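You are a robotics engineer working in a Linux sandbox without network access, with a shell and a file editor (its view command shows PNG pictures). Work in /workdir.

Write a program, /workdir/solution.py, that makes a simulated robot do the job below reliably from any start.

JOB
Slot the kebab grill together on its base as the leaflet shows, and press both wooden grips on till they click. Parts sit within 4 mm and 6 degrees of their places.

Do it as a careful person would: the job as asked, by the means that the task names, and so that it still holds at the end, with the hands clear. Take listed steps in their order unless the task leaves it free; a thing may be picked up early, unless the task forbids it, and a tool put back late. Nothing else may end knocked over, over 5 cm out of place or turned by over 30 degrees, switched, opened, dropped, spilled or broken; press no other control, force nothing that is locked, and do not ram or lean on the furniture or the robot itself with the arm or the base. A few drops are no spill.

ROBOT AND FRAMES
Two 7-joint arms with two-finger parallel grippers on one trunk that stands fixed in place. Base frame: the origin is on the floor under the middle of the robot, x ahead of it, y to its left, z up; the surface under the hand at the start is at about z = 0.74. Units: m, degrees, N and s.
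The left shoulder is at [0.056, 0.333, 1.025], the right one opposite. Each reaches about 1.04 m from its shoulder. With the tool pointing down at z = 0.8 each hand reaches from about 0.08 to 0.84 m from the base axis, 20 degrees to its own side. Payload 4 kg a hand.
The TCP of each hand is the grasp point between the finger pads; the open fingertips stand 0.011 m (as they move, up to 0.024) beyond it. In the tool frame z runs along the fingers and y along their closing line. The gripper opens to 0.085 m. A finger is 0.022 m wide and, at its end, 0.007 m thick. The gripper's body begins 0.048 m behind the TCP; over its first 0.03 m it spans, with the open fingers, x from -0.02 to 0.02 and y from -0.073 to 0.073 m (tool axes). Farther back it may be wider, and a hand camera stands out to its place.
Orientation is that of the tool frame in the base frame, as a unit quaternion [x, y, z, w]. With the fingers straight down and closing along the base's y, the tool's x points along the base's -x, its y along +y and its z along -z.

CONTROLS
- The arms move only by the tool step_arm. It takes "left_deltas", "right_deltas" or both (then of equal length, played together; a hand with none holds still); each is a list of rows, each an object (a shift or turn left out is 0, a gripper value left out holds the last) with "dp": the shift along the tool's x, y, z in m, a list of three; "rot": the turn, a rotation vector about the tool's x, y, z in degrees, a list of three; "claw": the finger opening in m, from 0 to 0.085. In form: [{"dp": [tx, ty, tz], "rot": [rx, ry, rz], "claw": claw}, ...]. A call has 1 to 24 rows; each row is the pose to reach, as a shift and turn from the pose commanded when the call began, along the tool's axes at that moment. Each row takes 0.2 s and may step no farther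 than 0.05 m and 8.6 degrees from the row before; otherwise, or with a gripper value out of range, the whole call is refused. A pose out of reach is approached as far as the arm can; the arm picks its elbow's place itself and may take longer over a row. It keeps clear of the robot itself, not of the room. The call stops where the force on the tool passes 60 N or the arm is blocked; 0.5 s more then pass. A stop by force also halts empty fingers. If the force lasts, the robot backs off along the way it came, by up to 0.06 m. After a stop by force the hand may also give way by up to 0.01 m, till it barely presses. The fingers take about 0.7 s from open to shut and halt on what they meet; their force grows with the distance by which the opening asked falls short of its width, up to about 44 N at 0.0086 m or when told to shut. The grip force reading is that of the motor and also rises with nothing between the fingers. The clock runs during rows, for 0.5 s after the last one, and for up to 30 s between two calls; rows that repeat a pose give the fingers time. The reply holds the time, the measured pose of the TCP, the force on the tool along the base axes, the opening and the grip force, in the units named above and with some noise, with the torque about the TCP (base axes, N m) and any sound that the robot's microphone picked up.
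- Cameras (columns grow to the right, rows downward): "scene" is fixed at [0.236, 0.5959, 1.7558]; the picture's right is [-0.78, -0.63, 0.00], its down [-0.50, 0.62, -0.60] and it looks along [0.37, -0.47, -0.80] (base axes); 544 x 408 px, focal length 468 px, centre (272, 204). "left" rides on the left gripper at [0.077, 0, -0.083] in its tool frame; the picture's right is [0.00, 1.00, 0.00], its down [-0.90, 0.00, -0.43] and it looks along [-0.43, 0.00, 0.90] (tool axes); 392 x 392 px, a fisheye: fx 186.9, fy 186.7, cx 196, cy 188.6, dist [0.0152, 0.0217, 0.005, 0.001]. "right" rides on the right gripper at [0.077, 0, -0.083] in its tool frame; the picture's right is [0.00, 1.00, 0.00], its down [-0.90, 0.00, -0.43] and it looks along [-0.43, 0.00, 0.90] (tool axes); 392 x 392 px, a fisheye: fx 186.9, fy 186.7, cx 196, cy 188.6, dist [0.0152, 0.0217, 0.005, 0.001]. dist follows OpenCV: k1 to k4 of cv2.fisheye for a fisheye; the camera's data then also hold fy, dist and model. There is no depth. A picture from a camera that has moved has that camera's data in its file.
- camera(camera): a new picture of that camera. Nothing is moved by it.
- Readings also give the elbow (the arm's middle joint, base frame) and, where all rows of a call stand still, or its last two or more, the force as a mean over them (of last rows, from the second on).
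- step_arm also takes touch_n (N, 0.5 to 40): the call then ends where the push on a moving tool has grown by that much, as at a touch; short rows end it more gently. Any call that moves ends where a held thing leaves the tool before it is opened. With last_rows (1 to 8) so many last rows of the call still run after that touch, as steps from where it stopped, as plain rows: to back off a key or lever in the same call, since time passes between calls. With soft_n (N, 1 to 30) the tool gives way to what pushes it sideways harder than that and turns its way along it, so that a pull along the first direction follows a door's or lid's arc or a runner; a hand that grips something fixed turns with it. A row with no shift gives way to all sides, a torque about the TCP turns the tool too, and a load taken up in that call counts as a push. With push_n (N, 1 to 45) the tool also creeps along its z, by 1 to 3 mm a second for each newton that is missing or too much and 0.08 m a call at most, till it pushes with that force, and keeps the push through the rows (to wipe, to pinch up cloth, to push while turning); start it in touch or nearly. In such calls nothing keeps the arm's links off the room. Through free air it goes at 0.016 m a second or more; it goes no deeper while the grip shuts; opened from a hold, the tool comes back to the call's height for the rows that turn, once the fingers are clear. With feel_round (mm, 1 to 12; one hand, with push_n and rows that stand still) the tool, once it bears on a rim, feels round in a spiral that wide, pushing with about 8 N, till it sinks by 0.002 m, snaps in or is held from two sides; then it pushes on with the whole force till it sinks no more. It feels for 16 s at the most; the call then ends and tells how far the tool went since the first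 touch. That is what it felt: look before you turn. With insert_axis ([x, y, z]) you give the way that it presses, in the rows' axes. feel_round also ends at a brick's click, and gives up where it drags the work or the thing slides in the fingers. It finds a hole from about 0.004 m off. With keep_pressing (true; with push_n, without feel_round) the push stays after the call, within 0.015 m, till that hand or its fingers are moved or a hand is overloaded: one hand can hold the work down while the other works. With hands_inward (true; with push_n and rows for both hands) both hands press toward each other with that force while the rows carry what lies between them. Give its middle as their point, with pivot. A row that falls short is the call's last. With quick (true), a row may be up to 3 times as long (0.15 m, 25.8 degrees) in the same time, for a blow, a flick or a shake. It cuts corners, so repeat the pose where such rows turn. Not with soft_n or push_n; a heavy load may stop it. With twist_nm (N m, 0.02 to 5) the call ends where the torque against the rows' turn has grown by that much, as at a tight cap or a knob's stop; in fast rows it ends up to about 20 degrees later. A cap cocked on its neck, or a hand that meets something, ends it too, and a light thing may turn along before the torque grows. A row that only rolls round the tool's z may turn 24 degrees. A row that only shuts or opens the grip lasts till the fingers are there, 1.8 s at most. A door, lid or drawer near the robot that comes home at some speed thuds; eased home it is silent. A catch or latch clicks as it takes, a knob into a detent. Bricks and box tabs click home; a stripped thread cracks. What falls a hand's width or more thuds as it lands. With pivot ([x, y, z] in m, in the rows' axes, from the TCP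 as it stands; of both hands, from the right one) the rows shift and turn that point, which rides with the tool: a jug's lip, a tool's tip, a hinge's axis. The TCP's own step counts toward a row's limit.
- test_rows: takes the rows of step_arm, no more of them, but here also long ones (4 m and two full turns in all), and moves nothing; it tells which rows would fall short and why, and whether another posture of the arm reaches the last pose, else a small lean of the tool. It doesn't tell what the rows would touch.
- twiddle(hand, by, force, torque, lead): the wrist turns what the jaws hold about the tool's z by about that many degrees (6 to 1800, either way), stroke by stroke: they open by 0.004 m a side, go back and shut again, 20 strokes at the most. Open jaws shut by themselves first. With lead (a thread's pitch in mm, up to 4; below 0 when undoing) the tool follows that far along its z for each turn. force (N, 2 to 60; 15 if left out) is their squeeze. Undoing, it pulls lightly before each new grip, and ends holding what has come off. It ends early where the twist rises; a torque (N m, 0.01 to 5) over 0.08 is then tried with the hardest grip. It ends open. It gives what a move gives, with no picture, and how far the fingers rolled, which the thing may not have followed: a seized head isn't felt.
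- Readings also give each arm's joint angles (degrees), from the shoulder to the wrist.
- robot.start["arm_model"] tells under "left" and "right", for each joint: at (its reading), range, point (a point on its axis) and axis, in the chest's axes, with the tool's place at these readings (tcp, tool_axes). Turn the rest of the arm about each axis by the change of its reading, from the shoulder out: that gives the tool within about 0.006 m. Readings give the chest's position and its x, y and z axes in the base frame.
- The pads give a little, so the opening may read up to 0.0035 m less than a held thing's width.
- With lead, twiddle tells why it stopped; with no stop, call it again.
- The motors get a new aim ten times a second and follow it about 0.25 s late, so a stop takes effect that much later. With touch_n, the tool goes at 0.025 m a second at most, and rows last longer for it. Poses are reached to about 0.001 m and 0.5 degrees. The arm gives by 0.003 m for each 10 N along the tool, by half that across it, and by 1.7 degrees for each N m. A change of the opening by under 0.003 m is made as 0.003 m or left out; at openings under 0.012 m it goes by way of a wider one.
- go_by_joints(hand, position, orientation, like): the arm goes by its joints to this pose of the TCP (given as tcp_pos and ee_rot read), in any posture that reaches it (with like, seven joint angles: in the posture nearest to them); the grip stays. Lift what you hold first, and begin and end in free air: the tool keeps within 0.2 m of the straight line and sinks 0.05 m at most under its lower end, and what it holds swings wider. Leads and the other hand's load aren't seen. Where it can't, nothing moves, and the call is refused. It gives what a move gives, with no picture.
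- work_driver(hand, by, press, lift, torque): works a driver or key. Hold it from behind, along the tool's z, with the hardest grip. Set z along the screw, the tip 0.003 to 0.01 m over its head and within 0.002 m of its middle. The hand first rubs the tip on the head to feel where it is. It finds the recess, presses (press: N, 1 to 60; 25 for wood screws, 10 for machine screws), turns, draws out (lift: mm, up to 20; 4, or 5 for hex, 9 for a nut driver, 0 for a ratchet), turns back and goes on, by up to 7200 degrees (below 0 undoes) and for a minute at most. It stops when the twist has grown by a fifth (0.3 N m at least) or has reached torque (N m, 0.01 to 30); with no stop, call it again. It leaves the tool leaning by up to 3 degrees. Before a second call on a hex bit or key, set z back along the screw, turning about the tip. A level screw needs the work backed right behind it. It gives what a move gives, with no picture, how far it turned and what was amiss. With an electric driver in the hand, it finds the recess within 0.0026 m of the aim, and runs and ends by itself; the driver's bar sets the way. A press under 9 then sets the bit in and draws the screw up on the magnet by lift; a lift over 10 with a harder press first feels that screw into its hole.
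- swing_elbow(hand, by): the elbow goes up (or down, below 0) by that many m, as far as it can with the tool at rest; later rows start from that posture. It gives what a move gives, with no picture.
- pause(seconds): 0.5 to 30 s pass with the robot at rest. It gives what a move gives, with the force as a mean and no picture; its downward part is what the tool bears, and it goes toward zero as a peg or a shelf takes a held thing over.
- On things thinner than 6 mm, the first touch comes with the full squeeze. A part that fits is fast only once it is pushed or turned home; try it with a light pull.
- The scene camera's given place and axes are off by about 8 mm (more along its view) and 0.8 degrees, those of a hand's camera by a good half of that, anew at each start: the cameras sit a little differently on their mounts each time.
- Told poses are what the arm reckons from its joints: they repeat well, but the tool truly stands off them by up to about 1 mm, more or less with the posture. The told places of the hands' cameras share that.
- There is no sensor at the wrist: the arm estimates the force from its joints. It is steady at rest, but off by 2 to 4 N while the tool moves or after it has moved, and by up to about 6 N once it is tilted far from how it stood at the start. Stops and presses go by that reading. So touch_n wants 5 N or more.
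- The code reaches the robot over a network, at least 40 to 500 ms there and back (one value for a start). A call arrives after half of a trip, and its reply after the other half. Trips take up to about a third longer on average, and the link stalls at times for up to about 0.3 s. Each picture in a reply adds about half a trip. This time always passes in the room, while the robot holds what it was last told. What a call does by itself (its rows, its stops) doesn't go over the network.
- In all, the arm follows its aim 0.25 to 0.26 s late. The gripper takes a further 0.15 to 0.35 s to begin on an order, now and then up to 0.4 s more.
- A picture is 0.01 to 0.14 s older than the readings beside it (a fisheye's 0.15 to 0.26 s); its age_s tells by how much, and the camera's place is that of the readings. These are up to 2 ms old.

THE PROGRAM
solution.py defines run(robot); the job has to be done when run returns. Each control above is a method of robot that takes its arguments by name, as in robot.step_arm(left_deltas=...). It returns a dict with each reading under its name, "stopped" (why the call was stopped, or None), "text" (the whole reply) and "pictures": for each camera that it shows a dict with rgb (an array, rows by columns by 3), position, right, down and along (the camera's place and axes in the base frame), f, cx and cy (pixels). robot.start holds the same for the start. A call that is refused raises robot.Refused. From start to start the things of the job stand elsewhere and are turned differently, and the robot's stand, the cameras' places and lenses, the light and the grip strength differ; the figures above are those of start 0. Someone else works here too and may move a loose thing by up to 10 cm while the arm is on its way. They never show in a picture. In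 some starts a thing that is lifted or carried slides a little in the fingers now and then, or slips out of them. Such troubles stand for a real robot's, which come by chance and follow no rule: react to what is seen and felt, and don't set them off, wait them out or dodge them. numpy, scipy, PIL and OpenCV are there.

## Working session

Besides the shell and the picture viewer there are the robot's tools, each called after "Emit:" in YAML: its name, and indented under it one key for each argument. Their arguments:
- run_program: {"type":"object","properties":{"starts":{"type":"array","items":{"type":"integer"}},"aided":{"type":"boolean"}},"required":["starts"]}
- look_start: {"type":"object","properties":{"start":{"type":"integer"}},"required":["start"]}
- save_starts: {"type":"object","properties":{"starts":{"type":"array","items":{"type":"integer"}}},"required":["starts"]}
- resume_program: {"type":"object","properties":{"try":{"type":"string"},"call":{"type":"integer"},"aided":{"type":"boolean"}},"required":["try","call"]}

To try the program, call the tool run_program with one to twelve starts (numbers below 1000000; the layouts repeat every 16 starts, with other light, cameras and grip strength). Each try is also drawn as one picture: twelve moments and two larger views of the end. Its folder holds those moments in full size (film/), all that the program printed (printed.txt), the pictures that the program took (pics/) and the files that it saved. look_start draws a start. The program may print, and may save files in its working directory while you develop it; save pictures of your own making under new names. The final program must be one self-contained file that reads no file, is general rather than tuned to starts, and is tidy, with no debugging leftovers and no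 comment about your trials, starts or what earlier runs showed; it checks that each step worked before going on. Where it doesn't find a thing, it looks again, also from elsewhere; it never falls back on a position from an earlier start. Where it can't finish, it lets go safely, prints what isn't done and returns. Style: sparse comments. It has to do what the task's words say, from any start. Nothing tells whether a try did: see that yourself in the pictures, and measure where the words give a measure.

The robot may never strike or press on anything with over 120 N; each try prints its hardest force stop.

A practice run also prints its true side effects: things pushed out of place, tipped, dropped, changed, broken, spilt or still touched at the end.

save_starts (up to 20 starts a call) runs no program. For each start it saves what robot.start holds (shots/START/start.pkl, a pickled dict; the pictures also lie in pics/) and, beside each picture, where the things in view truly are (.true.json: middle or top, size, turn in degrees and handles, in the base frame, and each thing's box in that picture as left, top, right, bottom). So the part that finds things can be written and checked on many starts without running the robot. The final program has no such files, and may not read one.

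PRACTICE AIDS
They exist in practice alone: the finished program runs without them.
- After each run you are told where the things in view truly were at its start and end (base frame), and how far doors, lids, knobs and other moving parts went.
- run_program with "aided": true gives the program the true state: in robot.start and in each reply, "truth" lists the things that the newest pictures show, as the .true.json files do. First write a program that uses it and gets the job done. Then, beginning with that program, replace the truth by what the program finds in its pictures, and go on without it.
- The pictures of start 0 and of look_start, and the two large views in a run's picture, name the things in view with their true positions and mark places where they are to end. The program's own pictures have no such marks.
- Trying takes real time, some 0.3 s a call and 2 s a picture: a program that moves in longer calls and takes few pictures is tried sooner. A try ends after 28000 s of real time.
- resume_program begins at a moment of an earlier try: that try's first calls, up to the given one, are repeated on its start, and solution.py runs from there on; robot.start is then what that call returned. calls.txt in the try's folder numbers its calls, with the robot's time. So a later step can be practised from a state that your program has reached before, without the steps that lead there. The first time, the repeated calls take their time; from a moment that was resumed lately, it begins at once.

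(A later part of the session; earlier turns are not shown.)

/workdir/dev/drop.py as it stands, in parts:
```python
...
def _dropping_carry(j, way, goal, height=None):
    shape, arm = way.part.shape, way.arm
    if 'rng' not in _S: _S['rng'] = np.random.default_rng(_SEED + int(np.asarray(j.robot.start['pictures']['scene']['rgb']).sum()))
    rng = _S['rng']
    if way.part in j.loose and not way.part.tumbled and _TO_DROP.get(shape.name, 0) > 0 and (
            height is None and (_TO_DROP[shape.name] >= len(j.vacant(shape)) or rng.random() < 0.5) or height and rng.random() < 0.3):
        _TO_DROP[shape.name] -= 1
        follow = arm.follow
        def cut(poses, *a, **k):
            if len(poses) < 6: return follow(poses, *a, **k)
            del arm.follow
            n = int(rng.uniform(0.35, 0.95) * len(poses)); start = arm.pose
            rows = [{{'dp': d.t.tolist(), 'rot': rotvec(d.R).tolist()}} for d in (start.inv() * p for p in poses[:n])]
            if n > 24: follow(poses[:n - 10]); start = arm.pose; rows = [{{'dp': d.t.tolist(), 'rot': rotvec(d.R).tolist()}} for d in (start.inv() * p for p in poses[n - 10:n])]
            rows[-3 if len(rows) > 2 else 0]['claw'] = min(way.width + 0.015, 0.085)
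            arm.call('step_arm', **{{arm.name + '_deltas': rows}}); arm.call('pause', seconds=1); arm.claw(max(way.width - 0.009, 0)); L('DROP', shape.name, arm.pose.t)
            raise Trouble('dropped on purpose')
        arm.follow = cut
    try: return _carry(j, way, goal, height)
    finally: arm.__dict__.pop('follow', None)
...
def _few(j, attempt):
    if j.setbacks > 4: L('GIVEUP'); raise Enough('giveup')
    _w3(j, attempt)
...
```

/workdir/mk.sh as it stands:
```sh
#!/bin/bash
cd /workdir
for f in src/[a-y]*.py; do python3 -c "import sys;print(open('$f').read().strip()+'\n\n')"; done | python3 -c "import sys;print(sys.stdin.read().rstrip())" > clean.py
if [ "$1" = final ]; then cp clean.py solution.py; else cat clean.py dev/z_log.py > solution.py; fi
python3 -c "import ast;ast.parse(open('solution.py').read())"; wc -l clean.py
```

```bash
cd /workdir; grep -v "track\|steps" runs/047_start2/log.txt | cut -c1-330
```

```text
 394.3  tour 0
 394.3  >review  
 394.3    find end plate None
 394.3   fallen end plate ('end [0.815 0.368 0.763] y77', '0.88', True, 'err [ 1.4 -0.   1. ] t74/74')
 394.3     base[ 0.664 -0.05   0.757] y84 0.96 err [ 1.2  0.  -0.7] t0/0
 394.3     side[0.62  0.291 0.792] y90 0.87 err [ 1.8  0.6 -0.3] t0/0
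 394.3     side[0.555 0.29  0.792] y90 0.87 err [1.  0.1 0.3] t0/1
 394.3     end [0.681 0.291 0.827] y90 0.81 err [2.  0.6 0.1] t2/2
 394.3     wire[ 0.735 -0.418  0.759] y15 0.84 err [ 0.4  1.5 -0.1] t0/1
 394.3     char[ 0.527 -0.349  0.761] y82 0.98 err [-0.6  1.6  0.3] t0/0
 394.3     wood[ 0.674 -0.25   0.751] y0 0.90 err [-0.   1.2  0.3] t90/90
 394.3     wood[ 0.526 -0.05   0.751] y60 0.97 err [0.7 0.3 0.5] t90/90
 394.3     end [0.815 0.368 0.763] y77 0.88 err [ 1.4 -0.   1. ] t74/74
 394.3  >relay left wood[ 0.526 -0.05   0.751] y60 w26 P[ 0.514 -0.044  0.751] y60 lean0 c0.2
 442.2    rolled cap [ 0.87 -0.5   0.  ] rating 0.48 [(-30.0, 90)]
 451.0   <take left wood[ 0.526 -0.05   0.751] y60 w26 P[ 0.514 -0.044  0.751] y60 lean0 c0.2 gap 0.0269 force 26.4 span 0.603 [ 40.  56.   2.  71.  -2.  54. -98.]
 451.0   <headroom 0.80 cpu 0
 463.1  >rescue left end [0.815 0.368 0.763] y77 w18  lean29 c7.9
 492.7   <take left end [0.815 0.369 0.762] y77 w18  lean29 c7.9 gap 0.0178 force 25.2 span 0.626 [ -4.  61.  -3.  64. -12.  27.  26.]
 492.7   >hand_over left end [0.815 0.369 0.762] y77 w18  lean29 c7.9 right end [ 0.48  -0.1    1.005] y150 w3  lean0 c0.0
 499.5      * left [0.7665 0.2317 1.0297] F [ 1.7  0.8 -1.3] gap 0.0091 ['heard: thud, thud', 'stopped in row 6 (left hand): the held thing left the tool; the commanded pose is now the measured one'] [  2.  45.   0.  46. -14.  71.  -2.]
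 499.5    TROUBLE in hand_over the part slipped out of the fingers
 499.5   TROUBLE in rescue the part slipped out of the fingers
 499.5  SETBACK Trouble('the part slipped out of the fingers') [('grill base', [0.663, -0.05, 0.758], -96.0, 0), (' end plate', [0.679, 0.29, 0.827], 0.0, 2), (' end plate', [0.859, 0.215, 0.748], 128.0, 95), ('side plate', [0.554, 0.29, 0.792], -90.0, 0), ('side plate', [0.618, 0.29, 0.792], -90.0, 0), ('coal plate', [0.528, -0
 499.5  >let_go
 600.3  tour 12
 600.3  >review  
 600.3    find end plate None
 600.3   fallen end plate ('end [0.86  0.215 0.75 ] y-142', '0.94', True, 'err [ 0.5 -0.4  1.6] t95/95')
 600.3     base[ 0.664 -0.05   0.757] y84 0.96 err [ 1.   0.3 -0.8] t0/0
 600.3     side[0.62  0.29  0.792] y90 0.85 err [ 1.8  0.3 -0.1] t0/0
 600.3     side[0.555 0.29  0.792] y90 0.75 err [1.5 0.1 0.4] t0/0
 600.3     end [0.681 0.29  0.827] y90 0.79 err [1.8 0.2 0. ] t2/2
 600.3     wire[ 0.734 -0.418  0.759] y15 0.85 err [-0.6  2.2 -0.3] t0/1
 600.3     char[ 0.527 -0.35   0.761] y82 0.98 err [-1.2  1.4  0.2] t0/0
 600.3     wood[ 0.674 -0.25   0.751] y0 0.94 err [-0.5  1.   0.3] t90/90
 600.3     wood[ 0.526 -0.05   0.752] y60 0.98 err [0.7 1.  0.8] t90/90
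 600.3     end [0.86  0.215 0.75 ] y-142 0.94 err [ 0.5 -0.4  1.6] t95/95
 600.3  >relay left wood[ 0.526 -0.05   0.752] y60 w26 P[ 0.514 -0.044  0.752] y60 lean0 c0.2
 648.4    rolled cap [ 0.87 -0.5   0.  ] rating 0.48 [(-30.0, 90)]
 658.5   <take left wood[ 0.526 -0.051  0.752] y60 w26 P[ 0.514 -0.044  0.752] y60 lean0 c0.2 gap 0.0262 force 25.6 span 0.604 [ 40.  56.   2.  71.  -2.  54. -98.]
 658.5   <headroom 0.80 cpu 0
 670.6  >rescue left end [0.86  0.215 0.75 ] y-142 w3  lean30 c5.5
 717.5      * left [0.8423 0.1628 0.7784] F [ 0.6 -1.7  1.1] gap 0.0196 ["stopped in row 6 (left hand): the force on the tool changed by as much as was asked; the commanded pose now lies on the row's line, as far along as the tool got"] [ 24.  71.  11.  41.  16.  49. 111.]
 718.7   <take left end [0.859 0.215 0.749] y-142 w3  lean30 c5.5 gap 0.0028 force 25.5 span 0.690 [ 24.  71.  12.  41.  16.  49. 111.]
 718.7   >hand_over left end [0.859 0.215 0.749] y-142 w3  lean30 c5.5 right end [ 0.48  -0.1    1.005] y30 w3  lean0 c0.0
 741.4    hanging #24 slid [ 2.7 -0.1 -3.7] [-1.5 26.2 -1.6] 0.83 err [-0.  -0.6  0.1] t2/2
 741.4   <hand_over left end [0.859 0.215 0.749] y-142 w3  lean56 c5.5 cpu 1
 741.4   >hand_over left end [0.859 0.215 0.749] y-142 w3  lean56 c5.5 right end [ 0.48  -0.1    1.005] y30 w3  lean0 c0.0
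 760.9    hanging #26 slid [0.3 0.7 0.7] [-0.1 -0.1 -0.2] 0.78 err [-0.8  0.7 -0.7] t0/0
 770.5   <hand_over right end [ 0.48  -0.098  1.005] y30 w3  lean0 c0.0 cpu 1
 770.5   >install right end [ 0.48  -0.098  1.005] y30 w3  lean0 c0.0 P[-0.115  0.     0.012] y90
 783.4    <vantage P[ 0.611 -0.004  0.97 ] y-0 cpu 0
 793.3     hanging #28 slid [-0.1  0.4  1.5] [ 0.2 -0.3 -0.2] 0.82 err [0.1 0.1 1. ] t0/0
 793.3    gauge #28 off [ -0.   -0.5 -41.8] [ 0.13 -0.94  0.23] slid [0. 0. 0.] [0. 0. 0.] end  0.72/117 base 0.92/327 err [-0.7  0.4  0.8] t0/0
 862.7  <take left end [0.681 0.29  0.827] y90 w3  lean10 c0.5 gap 0.0028 force 25.8 span 0.635 [  11.   49.    4.   61.    8.   69. -101.]
 862.7  >install left end [0.681 0.29  0.827] y90 w3  lean10 c0.5 P[0.115 0.    0.012] y90
 871.4   <vantage P[ 0.601 -0.125  0.97 ] y-10 cpu 0
 883.7   gauge #36 off [  0.1  -1.  -42. ] [-0.53  0.04  0.54] slid [-2.4 -0.1  3.3] [ 0.1  0.1 -0. ] end  0.76/142 base 0.97/257 end  0.67/150 err [-0.6  0.5  2.2] t1/1
 918.1  >let_go
 924.1  ENOUGH
 924.1  VERDICT BAD 8 worst 398.3 end [0 0 0] end [-2  0  0] t2 side[-327  -79  -40] side[-333  -15  -40] char[ 313 -103  -55] wire[ 360  110 -129] wood[  84   32 -149] t90 wood[ -99 -137 -149] t90
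```

```bash
cd /workdir && cp -r src src_047 && sed -i 's/rng.uniform(0.35, 0.95)/rng.uniform(0.3, 0.6)/; s/(_TO_DROP\[shape.name\] >= len(j.vacant(shape)) or rng.random() < 0.5)/True/; s/j.setbacks > 4/attempt > 3/' dev/drop.py && python3 dev/drop.py "{'end plate':1}" 1 5 && tail -32 solution.py | head -14
```

```text
1819 clean.py
_carry = Hands.carry
def _dropping_carry(j, way, goal, height=None):
    shape, arm = way.part.shape, way.arm
    if 'rng' not in _S: _S['rng'] = np.random.default_rng(_SEED + int(np.asarray(j.robot.start['pictures']['scene']['rgb']).sum()))
    rng = _S['rng']
    if way.part in j.loose and not way.part.tumbled and _TO_DROP.get(shape.name, 0) > 0 and (
            height is None and True or height and rng.random() < 0.3):
        _TO_DROP[shape.name] -= 1
        follow = arm.follow
        def cut(poses, *a, **k):
            if len(poses) < 6: return follow(poses, *a, **k)
            del arm.follow
            n = int(rng.uniform(0.3, 0.6) * len(poses)); start = arm.pose
            rows = [{'dp': d.t.tolist(), 'rot': rotvec(d.R).tolist()} for d in (start.inv() * p for p in poses[:n])]
```

Emit:
run_program:
  starts: [100,101,102,103,104,105,106,107,108,109,110,111]
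  aided: true

```text
start 100: the program ran to its end; ended at 611 s after 280 calls; force stops 0; side effects: none; picture: runs/048_start100/film.png
truly, at the start (base frame, m): grill base middle [0.525, 0.031, 0.758], turned 177.0 degrees; grill end plate middle [0.532, 0.29, 0.827], turned 0.0 degrees; grill end plate middle [0.596, 0.29, 0.827], turned 0.0 degrees; grill side plate middle [0.404, 0.29, 0.792], turned -90.0 degrees; grill side plate middle [0.468, 0.29, 0.792], turned -90.0 degrees; charcoal plate middle [0.438, -0.432, 0.761], turned -87.0 degrees; wire grid middle [0.659, -0.253, 0.759], turned -101.0 degrees; wooden grip middle [0.345, 0.198, 0.751], turned 62.0 degrees; wooden grip middle [0.501, -0.248, 0.751], turned 35.0 degrees
truly, at the end (base frame, m): grill base middle [0.525, 0.031, 0.758], turned 177.0 degrees; grill end plate middle [0.529, 0.289, 0.827], turned 0.0 degrees; grill end plate middle [0.413, 0.037, 0.827], turned -3.0 degrees; grill side plate middle [0.404, 0.29, 0.792], turned -90.0 degrees; grill side plate middle [0.468, 0.29, 0.792], turned -90.0 degrees; charcoal plate middle [0.438, -0.432, 0.761], turned -87.0 degrees; wire grid middle [0.659, -0.253, 0.759], turned -101.0 degrees; wooden grip middle [0.345, 0.198, 0.751], turned 62.0 degrees; wooden grip middle [0.501, -0.248, 0.751], turned 35.0 degrees
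Setback: dropped on purpose
Setback: the end plate is not to be seen

start 101: the program ran to its end; ended at 835 s after 390 calls; force stops 0; side effects: none; picture: runs/048_start101/film.png
truly, at the start (base frame, m): grill base middle [0.58, 0.068, 0.758], turned 85.0 degrees; grill end plate middle [0.582, 0.39, 0.827], turned 0.0 degrees; grill end plate middle [0.646, 0.39, 0.827], turned 0.0 degrees; grill side plate middle [0.454, 0.39, 0.792], turned -90.0 degrees; grill side plate middle [0.518, 0.39, 0.792], turned -90.0 degrees; charcoal plate middle [0.434, -0.257, 0.761], turned -97.0 degrees; wire grid middle [0.673, -0.372, 0.759], turned 5.0 degrees; wooden grip middle [0.376, 0.199, 0.751], turned -132.0 degrees; wooden grip middle [0.43, 0.107, 0.751], turned -167.0 degrees
truly, at the end (base frame, m): grill base middle [0.58, 0.068, 0.758], turned 85.0 degrees; grill end plate middle [0.579, 0.39, 0.827], turned 0.0 degrees; grill end plate middle [0.688, -0.329, 0.773], turned 139.0 degrees; grill side plate middle [0.454, 0.39, 0.792], turned -90.0 degrees; grill side plate middle [0.518, 0.39, 0.792], turned -90.0 degrees; charcoal plate middle [0.434, -0.257, 0.761], turned -97.0 degrees; wire grid middle [0.673, -0.377, 0.759], turned 4.0 degrees; wooden grip middle [0.376, 0.199, 0.751], turned -132.0 degrees; wooden grip middle [0.43, 0.107, 0.751], turned -167.0 degrees
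Setback: dropped on purpose
Setback: the end plate cannot be brought into a fitting hold
Setback: the end plate cannot be brought into a fitting hold
Setback: the part slipped out of the fingers

start 102: the program ran to its end; ended at 1016 s after 525 calls; force stops 0; side effects: mangal end1 on the floor; picture: runs/048_start102/film.png
truly, at the start (base frame, m): grill base middle [0.68, 0.12, 0.758], turned -90.0 degrees; grill end plate middle [0.682, 0.44, 0.827], turned 0.0 degrees; grill end plate middle [0.746, 0.44, 0.827], turned 0.0 degrees; grill side plate middle [0.554, 0.44, 0.792], turned -90.0 degrees; grill side plate middle [0.618, 0.44, 0.792], turned -90.0 degrees; charcoal plate middle [0.559, -0.173, 0.761], turned -79.0 degrees; wire grid middle [0.797, -0.159, 0.759], turned 91.0 degrees; wooden grip middle [0.487, 0.285, 0.751], turned -138.0 degrees; wooden grip middle [0.52, 0.187, 0.751], turned 143.0 degrees
truly, at the end (base frame, m): grill base middle [0.626, 0.114, 0.758], turned -90.0 degrees; grill end plate middle [0.625, -0.001, 0.827], turned -90.0 degrees; grill end plate middle [0.243, -0.089, 0.04], turned -21.0 degrees; grill side plate middle [0.554, 0.44, 0.792], turned -90.0 degrees; grill side plate middle [0.618, 0.44, 0.792], turned -90.0 degrees; charcoal plate middle [0.559, -0.173, 0.761], turned -79.0 degrees; wire grid middle [0.797, -0.159, 0.759], turned 91.0 degrees; wooden grip middle [0.475, 0.3, 0.751], turned 119.0 degrees; wooden grip middle [0.651, -0.101, 0.751], turned 180.0 degrees
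Setback: dropped on purpose
Setback: the part slipped out of the fingers

start 103: the program ran to its end; ended at 872 s after 395 calls; force stops 0; side effects: none; picture: runs/048_start103/film.png
truly, at the start (base frame, m): grill base middle [0.597, -0.118, 0.758], turned 77.0 degrees; grill end plate middle [0.532, 0.24, 0.827], turned 0.0 degrees; grill end plate middle [0.596, 0.24, 0.827], turned 0.0 degrees; grill side plate middle [0.404, 0.24, 0.792], turned -90.0 degrees; grill side plate middle [0.468, 0.24, 0.792], turned -90.0 degrees; charcoal plate middle [0.39, -0.419, 0.761], turned -90.0 degrees; wire grid middle [0.602, -0.475, 0.759], turned -165.0 degrees; wooden grip middle [0.4, -0.097, 0.751], turned -50.0 degrees; wooden grip middle [0.401, -0.215, 0.751], turned -70.0 degrees; leaflet middle [0.87, -0.307, 0.873], turned -86.0 degrees
truly, at the end (base frame, m): grill base middle [0.597, -0.118, 0.758], turned 77.0 degrees; grill end plate middle [0.532, 0.24, 0.827], turned 0.0 degrees; grill end plate middle [0.524, 0.049, 0.815], turned 90.0 degrees; grill side plate middle [0.404, 0.24, 0.792], turned -90.0 degrees; grill side plate middle [0.468, 0.24, 0.792], turned -90.0 degrees; charcoal plate middle [0.39, -0.419, 0.761], turned -90.0 degrees; wire grid middle [0.602, -0.475, 0.759], turned -165.0 degrees; wooden grip middle [0.4, -0.097, 0.751], turned -50.0 degrees; wooden grip middle [0.401, -0.215, 0.751], turned -70.0 degrees
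Setback: dropped on purpose
Setback: the part slipped out of the fingers
Setback: the left arm was held up: stopped in row 8 (left hand): the arm was blocked (upper arm on something outside); the commanded pose is now the measured one
Setback: the left arm was held up: stopped in row 11 (left hand): the arm was blocked (forearm on something outside); the commanded pose is now the measured one

start 104: the program ran to its end; ended at 384 s after 217 calls; force stops 0; side effects: none; picture: runs/048_start104/film.png
truly, at the start (base frame, m): grill base middle [0.567, 0.119, 0.758], turned 172.0 degrees; grill end plate middle [0.582, 0.39, 0.827], turned 0.0 degrees; grill end plate middle [0.646, 0.39, 0.827], turned 0.0 degrees; grill side plate middle [0.454, 0.39, 0.792], turned -90.0 degrees; grill side plate middle [0.518, 0.39, 0.792], turned -90.0 degrees; charcoal plate middle [0.427, -0.238, 0.761], turned -81.0 degrees; wire grid middle [0.669, -0.271, 0.759], turned -77.0 degrees; wooden grip middle [0.628, -0.082, 0.751], turned 145.0 degrees; wooden grip middle [0.484, -0.061, 0.751], turned -124.0 degrees; leaflet middle [0.892, -0.175, 0.873], turned -90.0 degrees
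truly, at the end (base frame, m): grill base middle [0.567, 0.119, 0.758], turned 172.0 degrees; grill end plate middle [0.455, 0.133, 0.827], turned 172.0 degrees; grill end plate middle [0.643, 0.391, 0.827], turned 0.0 degrees; grill side plate middle [0.454, 0.39, 0.792], turned -90.0 degrees; grill side plate middle [0.518, 0.39, 0.792], turned -90.0 degrees; charcoal plate middle [0.427, -0.238, 0.761], turned -81.0 degrees; wire grid middle [0.669, -0.271, 0.759], turned -77.0 degrees; wooden grip middle [0.628, -0.082, 0.751], turned 145.0 degrees; wooden grip middle [0.484, -0.061, 0.751], turned -124.0 degrees
Setback: the part slipped out of the fingers

start 105: the program ran to its end; ended at 481 s after 254 calls; force stops 0; side effects: none; picture: runs/048_start105/film.png
truly, at the start (base frame, m): grill base middle [0.601, 0.118, 0.758], turned -103.0 degrees; grill end plate middle [0.582, 0.44, 0.827], turned 0.0 degrees; grill end plate middle [0.646, 0.44, 0.827], turned 0.0 degrees; grill side plate middle [0.454, 0.44, 0.792], turned -90.0 degrees; grill side plate middle [0.518, 0.44, 0.792], turned -90.0 degrees; charcoal plate middle [0.468, -0.235, 0.761], turned 71.0 degrees; wire grid middle [0.684, -0.238, 0.759], turned -78.0 degrees; wooden grip middle [0.399, 0.148, 0.751], turned -99.0 degrees; wooden grip middle [0.421, -0.043, 0.751], turned -179.0 degrees
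truly, at the end (base frame, m): grill base middle [0.601, 0.105, 0.758], turned -103.0 degrees; grill end plate middle [0.582, 0.44, 0.827], turned 0.0 degrees; grill end plate middle [0.576, -0.005, 0.827], turned -102.0 degrees; grill side plate middle [0.454, 0.44, 0.792], turned -90.0 degrees; grill side plate middle [0.518, 0.44, 0.792], turned -90.0 degrees; charcoal plate middle [0.468, -0.235, 0.761], turned 71.0 degrees; wire grid middle [0.684, -0.238, 0.759], turned -78.0 degrees; wooden grip middle [0.399, 0.148, 0.751], turned -99.0 degrees; wooden grip middle [0.421, -0.043, 0.751], turned -179.0 degrees
Setback: dropped on purpose

start 106: the program ran to its end; ended at 483 s after 235 calls; force stops 0; side effects: none; picture: runs/048_start106/film.png
truly, at the start (base frame, m): grill base middle [0.529, 0.021, 0.758], turned 89.0 degrees; grill end plate middle [0.582, 0.34, 0.827], turned 0.0 degrees; grill end plate middle [0.646, 0.34, 0.827], turned 0.0 degrees; grill side plate middle [0.454, 0.34, 0.792], turned -90.0 degrees; grill side plate middle [0.518, 0.34, 0.792], turned -90.0 degrees; charcoal plate middle [0.447, -0.333, 0.761], turned -87.0 degrees; wire grid middle [0.626, -0.338, 0.759], turned 90.0 degrees; wooden grip middle [0.379, 0.073, 0.751], turned -45.0 degrees; wooden grip middle [0.705, 0.111, 0.751], turned -129.0 degrees; leaflet middle [0.871, -0.163, 0.873], turned -93.0 degrees
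truly, at the end (base frame, m): grill base middle [0.529, 0.02, 0.758], turned 89.0 degrees; grill end plate middle [0.582, 0.34, 0.827], turned 0.0 degrees; grill end plate middle [0.526, -0.097, 0.827], turned -91.0 degrees; grill side plate middle [0.454, 0.34, 0.792], turned -90.0 degrees; grill side plate middle [0.518, 0.34, 0.792], turned -90.0 degrees; charcoal plate middle [0.447, -0.333, 0.761], turned -87.0 degrees; wire grid middle [0.626, -0.338, 0.759], turned 90.0 degrees; wooden grip middle [0.379, 0.073, 0.751], turned -45.0 degrees; wooden grip middle [0.708, 0.114, 0.751], turned -124.0 degrees
Setback: dropped on purpose

start 107: the program ran to its end; ended at 402 s after 225 calls; force stops 0; side effects: none; picture: runs/048_start107/film.png
truly, at the start (base frame, m): grill base middle [0.651, 0.017, 0.758], turned 93.0 degrees; grill end plate middle [0.632, 0.34, 0.827], turned 0.0 degrees; grill end plate middle [0.696, 0.34, 0.827], turned 0.0 degrees; grill side plate middle [0.504, 0.34, 0.792], turned -90.0 degrees; grill side plate middle [0.568, 0.34, 0.792], turned -90.0 degrees; charcoal plate middle [0.492, -0.299, 0.761], turned -88.0 degrees; wire grid middle [0.675, -0.308, 0.759], turned -93.0 degrees; wooden grip middle [0.468, 0.105, 0.751], turned -147.0 degrees; wooden grip middle [0.45, -0.039, 0.751], turned -54.0 degrees; leaflet middle [0.921, -0.078, 0.873], turned -100.0 degrees
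truly, at the end (base frame, m): grill base middle [0.651, 0.017, 0.758], turned 93.0 degrees; grill end plate middle [0.658, -0.098, 0.827], turned -87.0 degrees; grill end plate middle [0.693, 0.341, 0.827], turned 0.0 degrees; grill side plate middle [0.504, 0.34, 0.792], turned -90.0 degrees; grill side plate middle [0.568, 0.34, 0.792], turned -90.0 degrees; charcoal plate middle [0.492, -0.299, 0.761], turned -88.0 degrees; wire grid middle [0.675, -0.308, 0.759], turned -93.0 degrees; wooden grip middle [0.468, 0.105, 0.751], turned -147.0 degrees; wooden grip middle [0.45, -0.039, 0.751], turned -54.0 degrees
Setback: the part slipped out of the fingers

start 108: the program ran to its end; ended at 520 s after 277 calls; force stops 0; side effects: none; picture: runs/048_start108/film.png
truly, at the start (base frame, m): grill base middle [0.597, -0.007, 0.758], turned -163.0 degrees; grill end plate middle [0.582, 0.29, 0.827], turned 0.0 degrees; grill end plate middle [0.646, 0.29, 0.827], turned 0.0 degrees; grill side plate middle [0.454, 0.29, 0.792], turned -90.0 degrees; grill side plate middle [0.518, 0.29, 0.792], turned -90.0 degrees; charcoal plate middle [0.442, -0.353, 0.761], turned 86.0 degrees; wire grid middle [0.641, -0.297, 0.759], turned -78.0 degrees; wooden grip middle [0.39, 0.128, 0.751], turned 177.0 degrees; wooden grip middle [0.373, -0.127, 0.751], turned -142.0 degrees
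truly, at the end (base frame, m): grill base middle [0.573, -0.023, 0.758], turned -163.0 degrees; grill end plate middle [0.582, 0.29, 0.827], turned 0.0 degrees; grill end plate middle [0.462, -0.056, 0.827], turned 17.0 degrees; grill side plate middle [0.454, 0.29, 0.792], turned -90.0 degrees; grill side plate middle [0.518, 0.29, 0.792], turned -90.0 degrees; charcoal plate middle [0.442, -0.353, 0.761], turned 86.0 degrees; wire grid middle [0.641, -0.297, 0.759], turned -78.0 degrees; wooden grip middle [0.39, 0.128, 0.751], turned 177.0 degrees; wooden grip middle [0.373, -0.127, 0.751], turned -142.0 degrees
Setback: dropped on purpose

start 109: the program ran to its end; ended at 714 s after 390 calls; force stops 0; side effects: none; picture: runs/048_start109/film.png
truly, at the start (base frame, m): grill base middle [0.716, 0.04, 0.758], turned -3.0 degrees; grill end plate middle [0.682, 0.34, 0.827], turned 0.0 degrees; grill end plate middle [0.746, 0.34, 0.827], turned 0.0 degrees; grill side plate middle [0.554, 0.34, 0.792], turned -90.0 degrees; grill side plate middle [0.618, 0.34, 0.792], turned -90.0 degrees; charcoal plate middle [0.53, -0.298, 0.761], turned -82.0 degrees; wire grid middle [0.759, -0.303, 0.759], turned 96.0 degrees; wooden grip middle [0.508, 0.178, 0.751], turned -180.0 degrees; wooden grip middle [0.511, -0.101, 0.751], turned 35.0 degrees
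truly, at the end (base frame, m): grill base middle [0.621, 0.043, 0.758], turned -2.0 degrees; grill end plate middle [0.679, 0.346, 0.827], turned 0.0 degrees; grill end plate middle [0.503, 0.048, 0.827], turned 178.0 degrees; grill side plate middle [0.554, 0.34, 0.792], turned -90.0 degrees; grill side plate middle [0.618, 0.335, 0.792], turned -90.0 degrees; charcoal plate middle [0.53, -0.298, 0.761], turned -82.0 degrees; wire grid middle [0.759, -0.303, 0.759], turned 96.0 degrees; wooden grip middle [0.623, -0.126, 0.751], turned 90.0 degrees; wooden grip middle [0.511, -0.101, 0.751], turned 35.0 degrees
Setback: dropped on purpose
Setback: the part slipped out of the fingers

start 110: the program ran to its end; ended at 400 s after 212 calls; force stops 0; side effects: none; picture: runs/048_start110/film.png
truly, at the start (base frame, m): grill base middle [0.611, 0.047, 0.758], turned -85.0 degrees; grill end plate middle [0.582, 0.39, 0.827], turned 0.0 degrees; grill end plate middle [0.646, 0.39, 0.827], turned 0.0 degrees; grill side plate middle [0.454, 0.39, 0.792], turned -90.0 degrees; grill side plate middle [0.518, 0.39, 0.792], turned -90.0 degrees; charcoal plate middle [0.427, -0.275, 0.761], turned -103.0 degrees; wire grid middle [0.663, -0.25, 0.759], turned -94.0 degrees; wooden grip middle [0.449, -0.033, 0.751], turned -152.0 degrees; wooden grip middle [0.4, 0.156, 0.751], turned -62.0 degrees
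truly, at the end (base frame, m): grill base middle [0.611, 0.047, 0.758], turned -85.0 degrees; grill end plate middle [0.62, -0.066, 0.827], turned -85.0 degrees; grill end plate middle [0.643, 0.393, 0.827], turned 0.0 degrees; grill side plate middle [0.454, 0.39, 0.792], turned -90.0 degrees; grill side plate middle [0.518, 0.39, 0.792], turned -90.0 degrees; charcoal plate middle [0.427, -0.275, 0.761], turned -103.0 degrees; wire grid middle [0.663, -0.25, 0.759], turned -94.0 degrees; wooden grip middle [0.449, -0.033, 0.751], turned -152.0 degrees; wooden grip middle [0.4, 0.156, 0.751], turned -62.0 degrees
Setback: dropped on purpose

start 111: the program ran to its end; ended at 780 s after 409 calls; force stops 0; side effects: none; picture: runs/048_start111/film.png
truly, at the start (base frame, m): grill base middle [0.657, 0.042, 0.758], turned -8.0 degrees; grill end plate middle [0.632, 0.34, 0.827], turned 0.0 degrees; grill end plate middle [0.696, 0.34, 0.827], turned 0.0 degrees; grill side plate middle [0.504, 0.34, 0.792], turned -90.0 degrees; grill side plate middle [0.568, 0.34, 0.792], turned -90.0 degrees; charcoal plate middle [0.487, -0.307, 0.761], turned -96.0 degrees; wire grid middle [0.679, -0.207, 0.759], turned -80.0 degrees; wooden grip middle [0.431, 0.076, 0.751], turned 164.0 degrees; wooden grip middle [0.46, -0.108, 0.751], turned 180.0 degrees
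truly, at the end (base frame, m): grill base middle [0.602, 0.052, 0.758], turned -9.0 degrees; grill end plate middle [0.632, 0.34, 0.827], turned 0.0 degrees; grill end plate middle [0.489, 0.069, 0.827], turned 172.0 degrees; grill side plate middle [0.504, 0.34, 0.792], turned -90.0 degrees; grill side plate middle [0.568, 0.34, 0.792], turned -90.0 degrees; charcoal plate middle [0.487, -0.307, 0.761], turned -96.0 degrees; wire grid middle [0.679, -0.206, 0.759], turned -80.0 degrees; wooden grip middle [0.649, 0.199, 0.751], turned -180.0 degrees; wooden grip middle [0.46, -0.108, 0.751], turned 180.0 degrees
Setback: dropped on purpose
Setback: the end plate cannot be brought into a fitting hold
```

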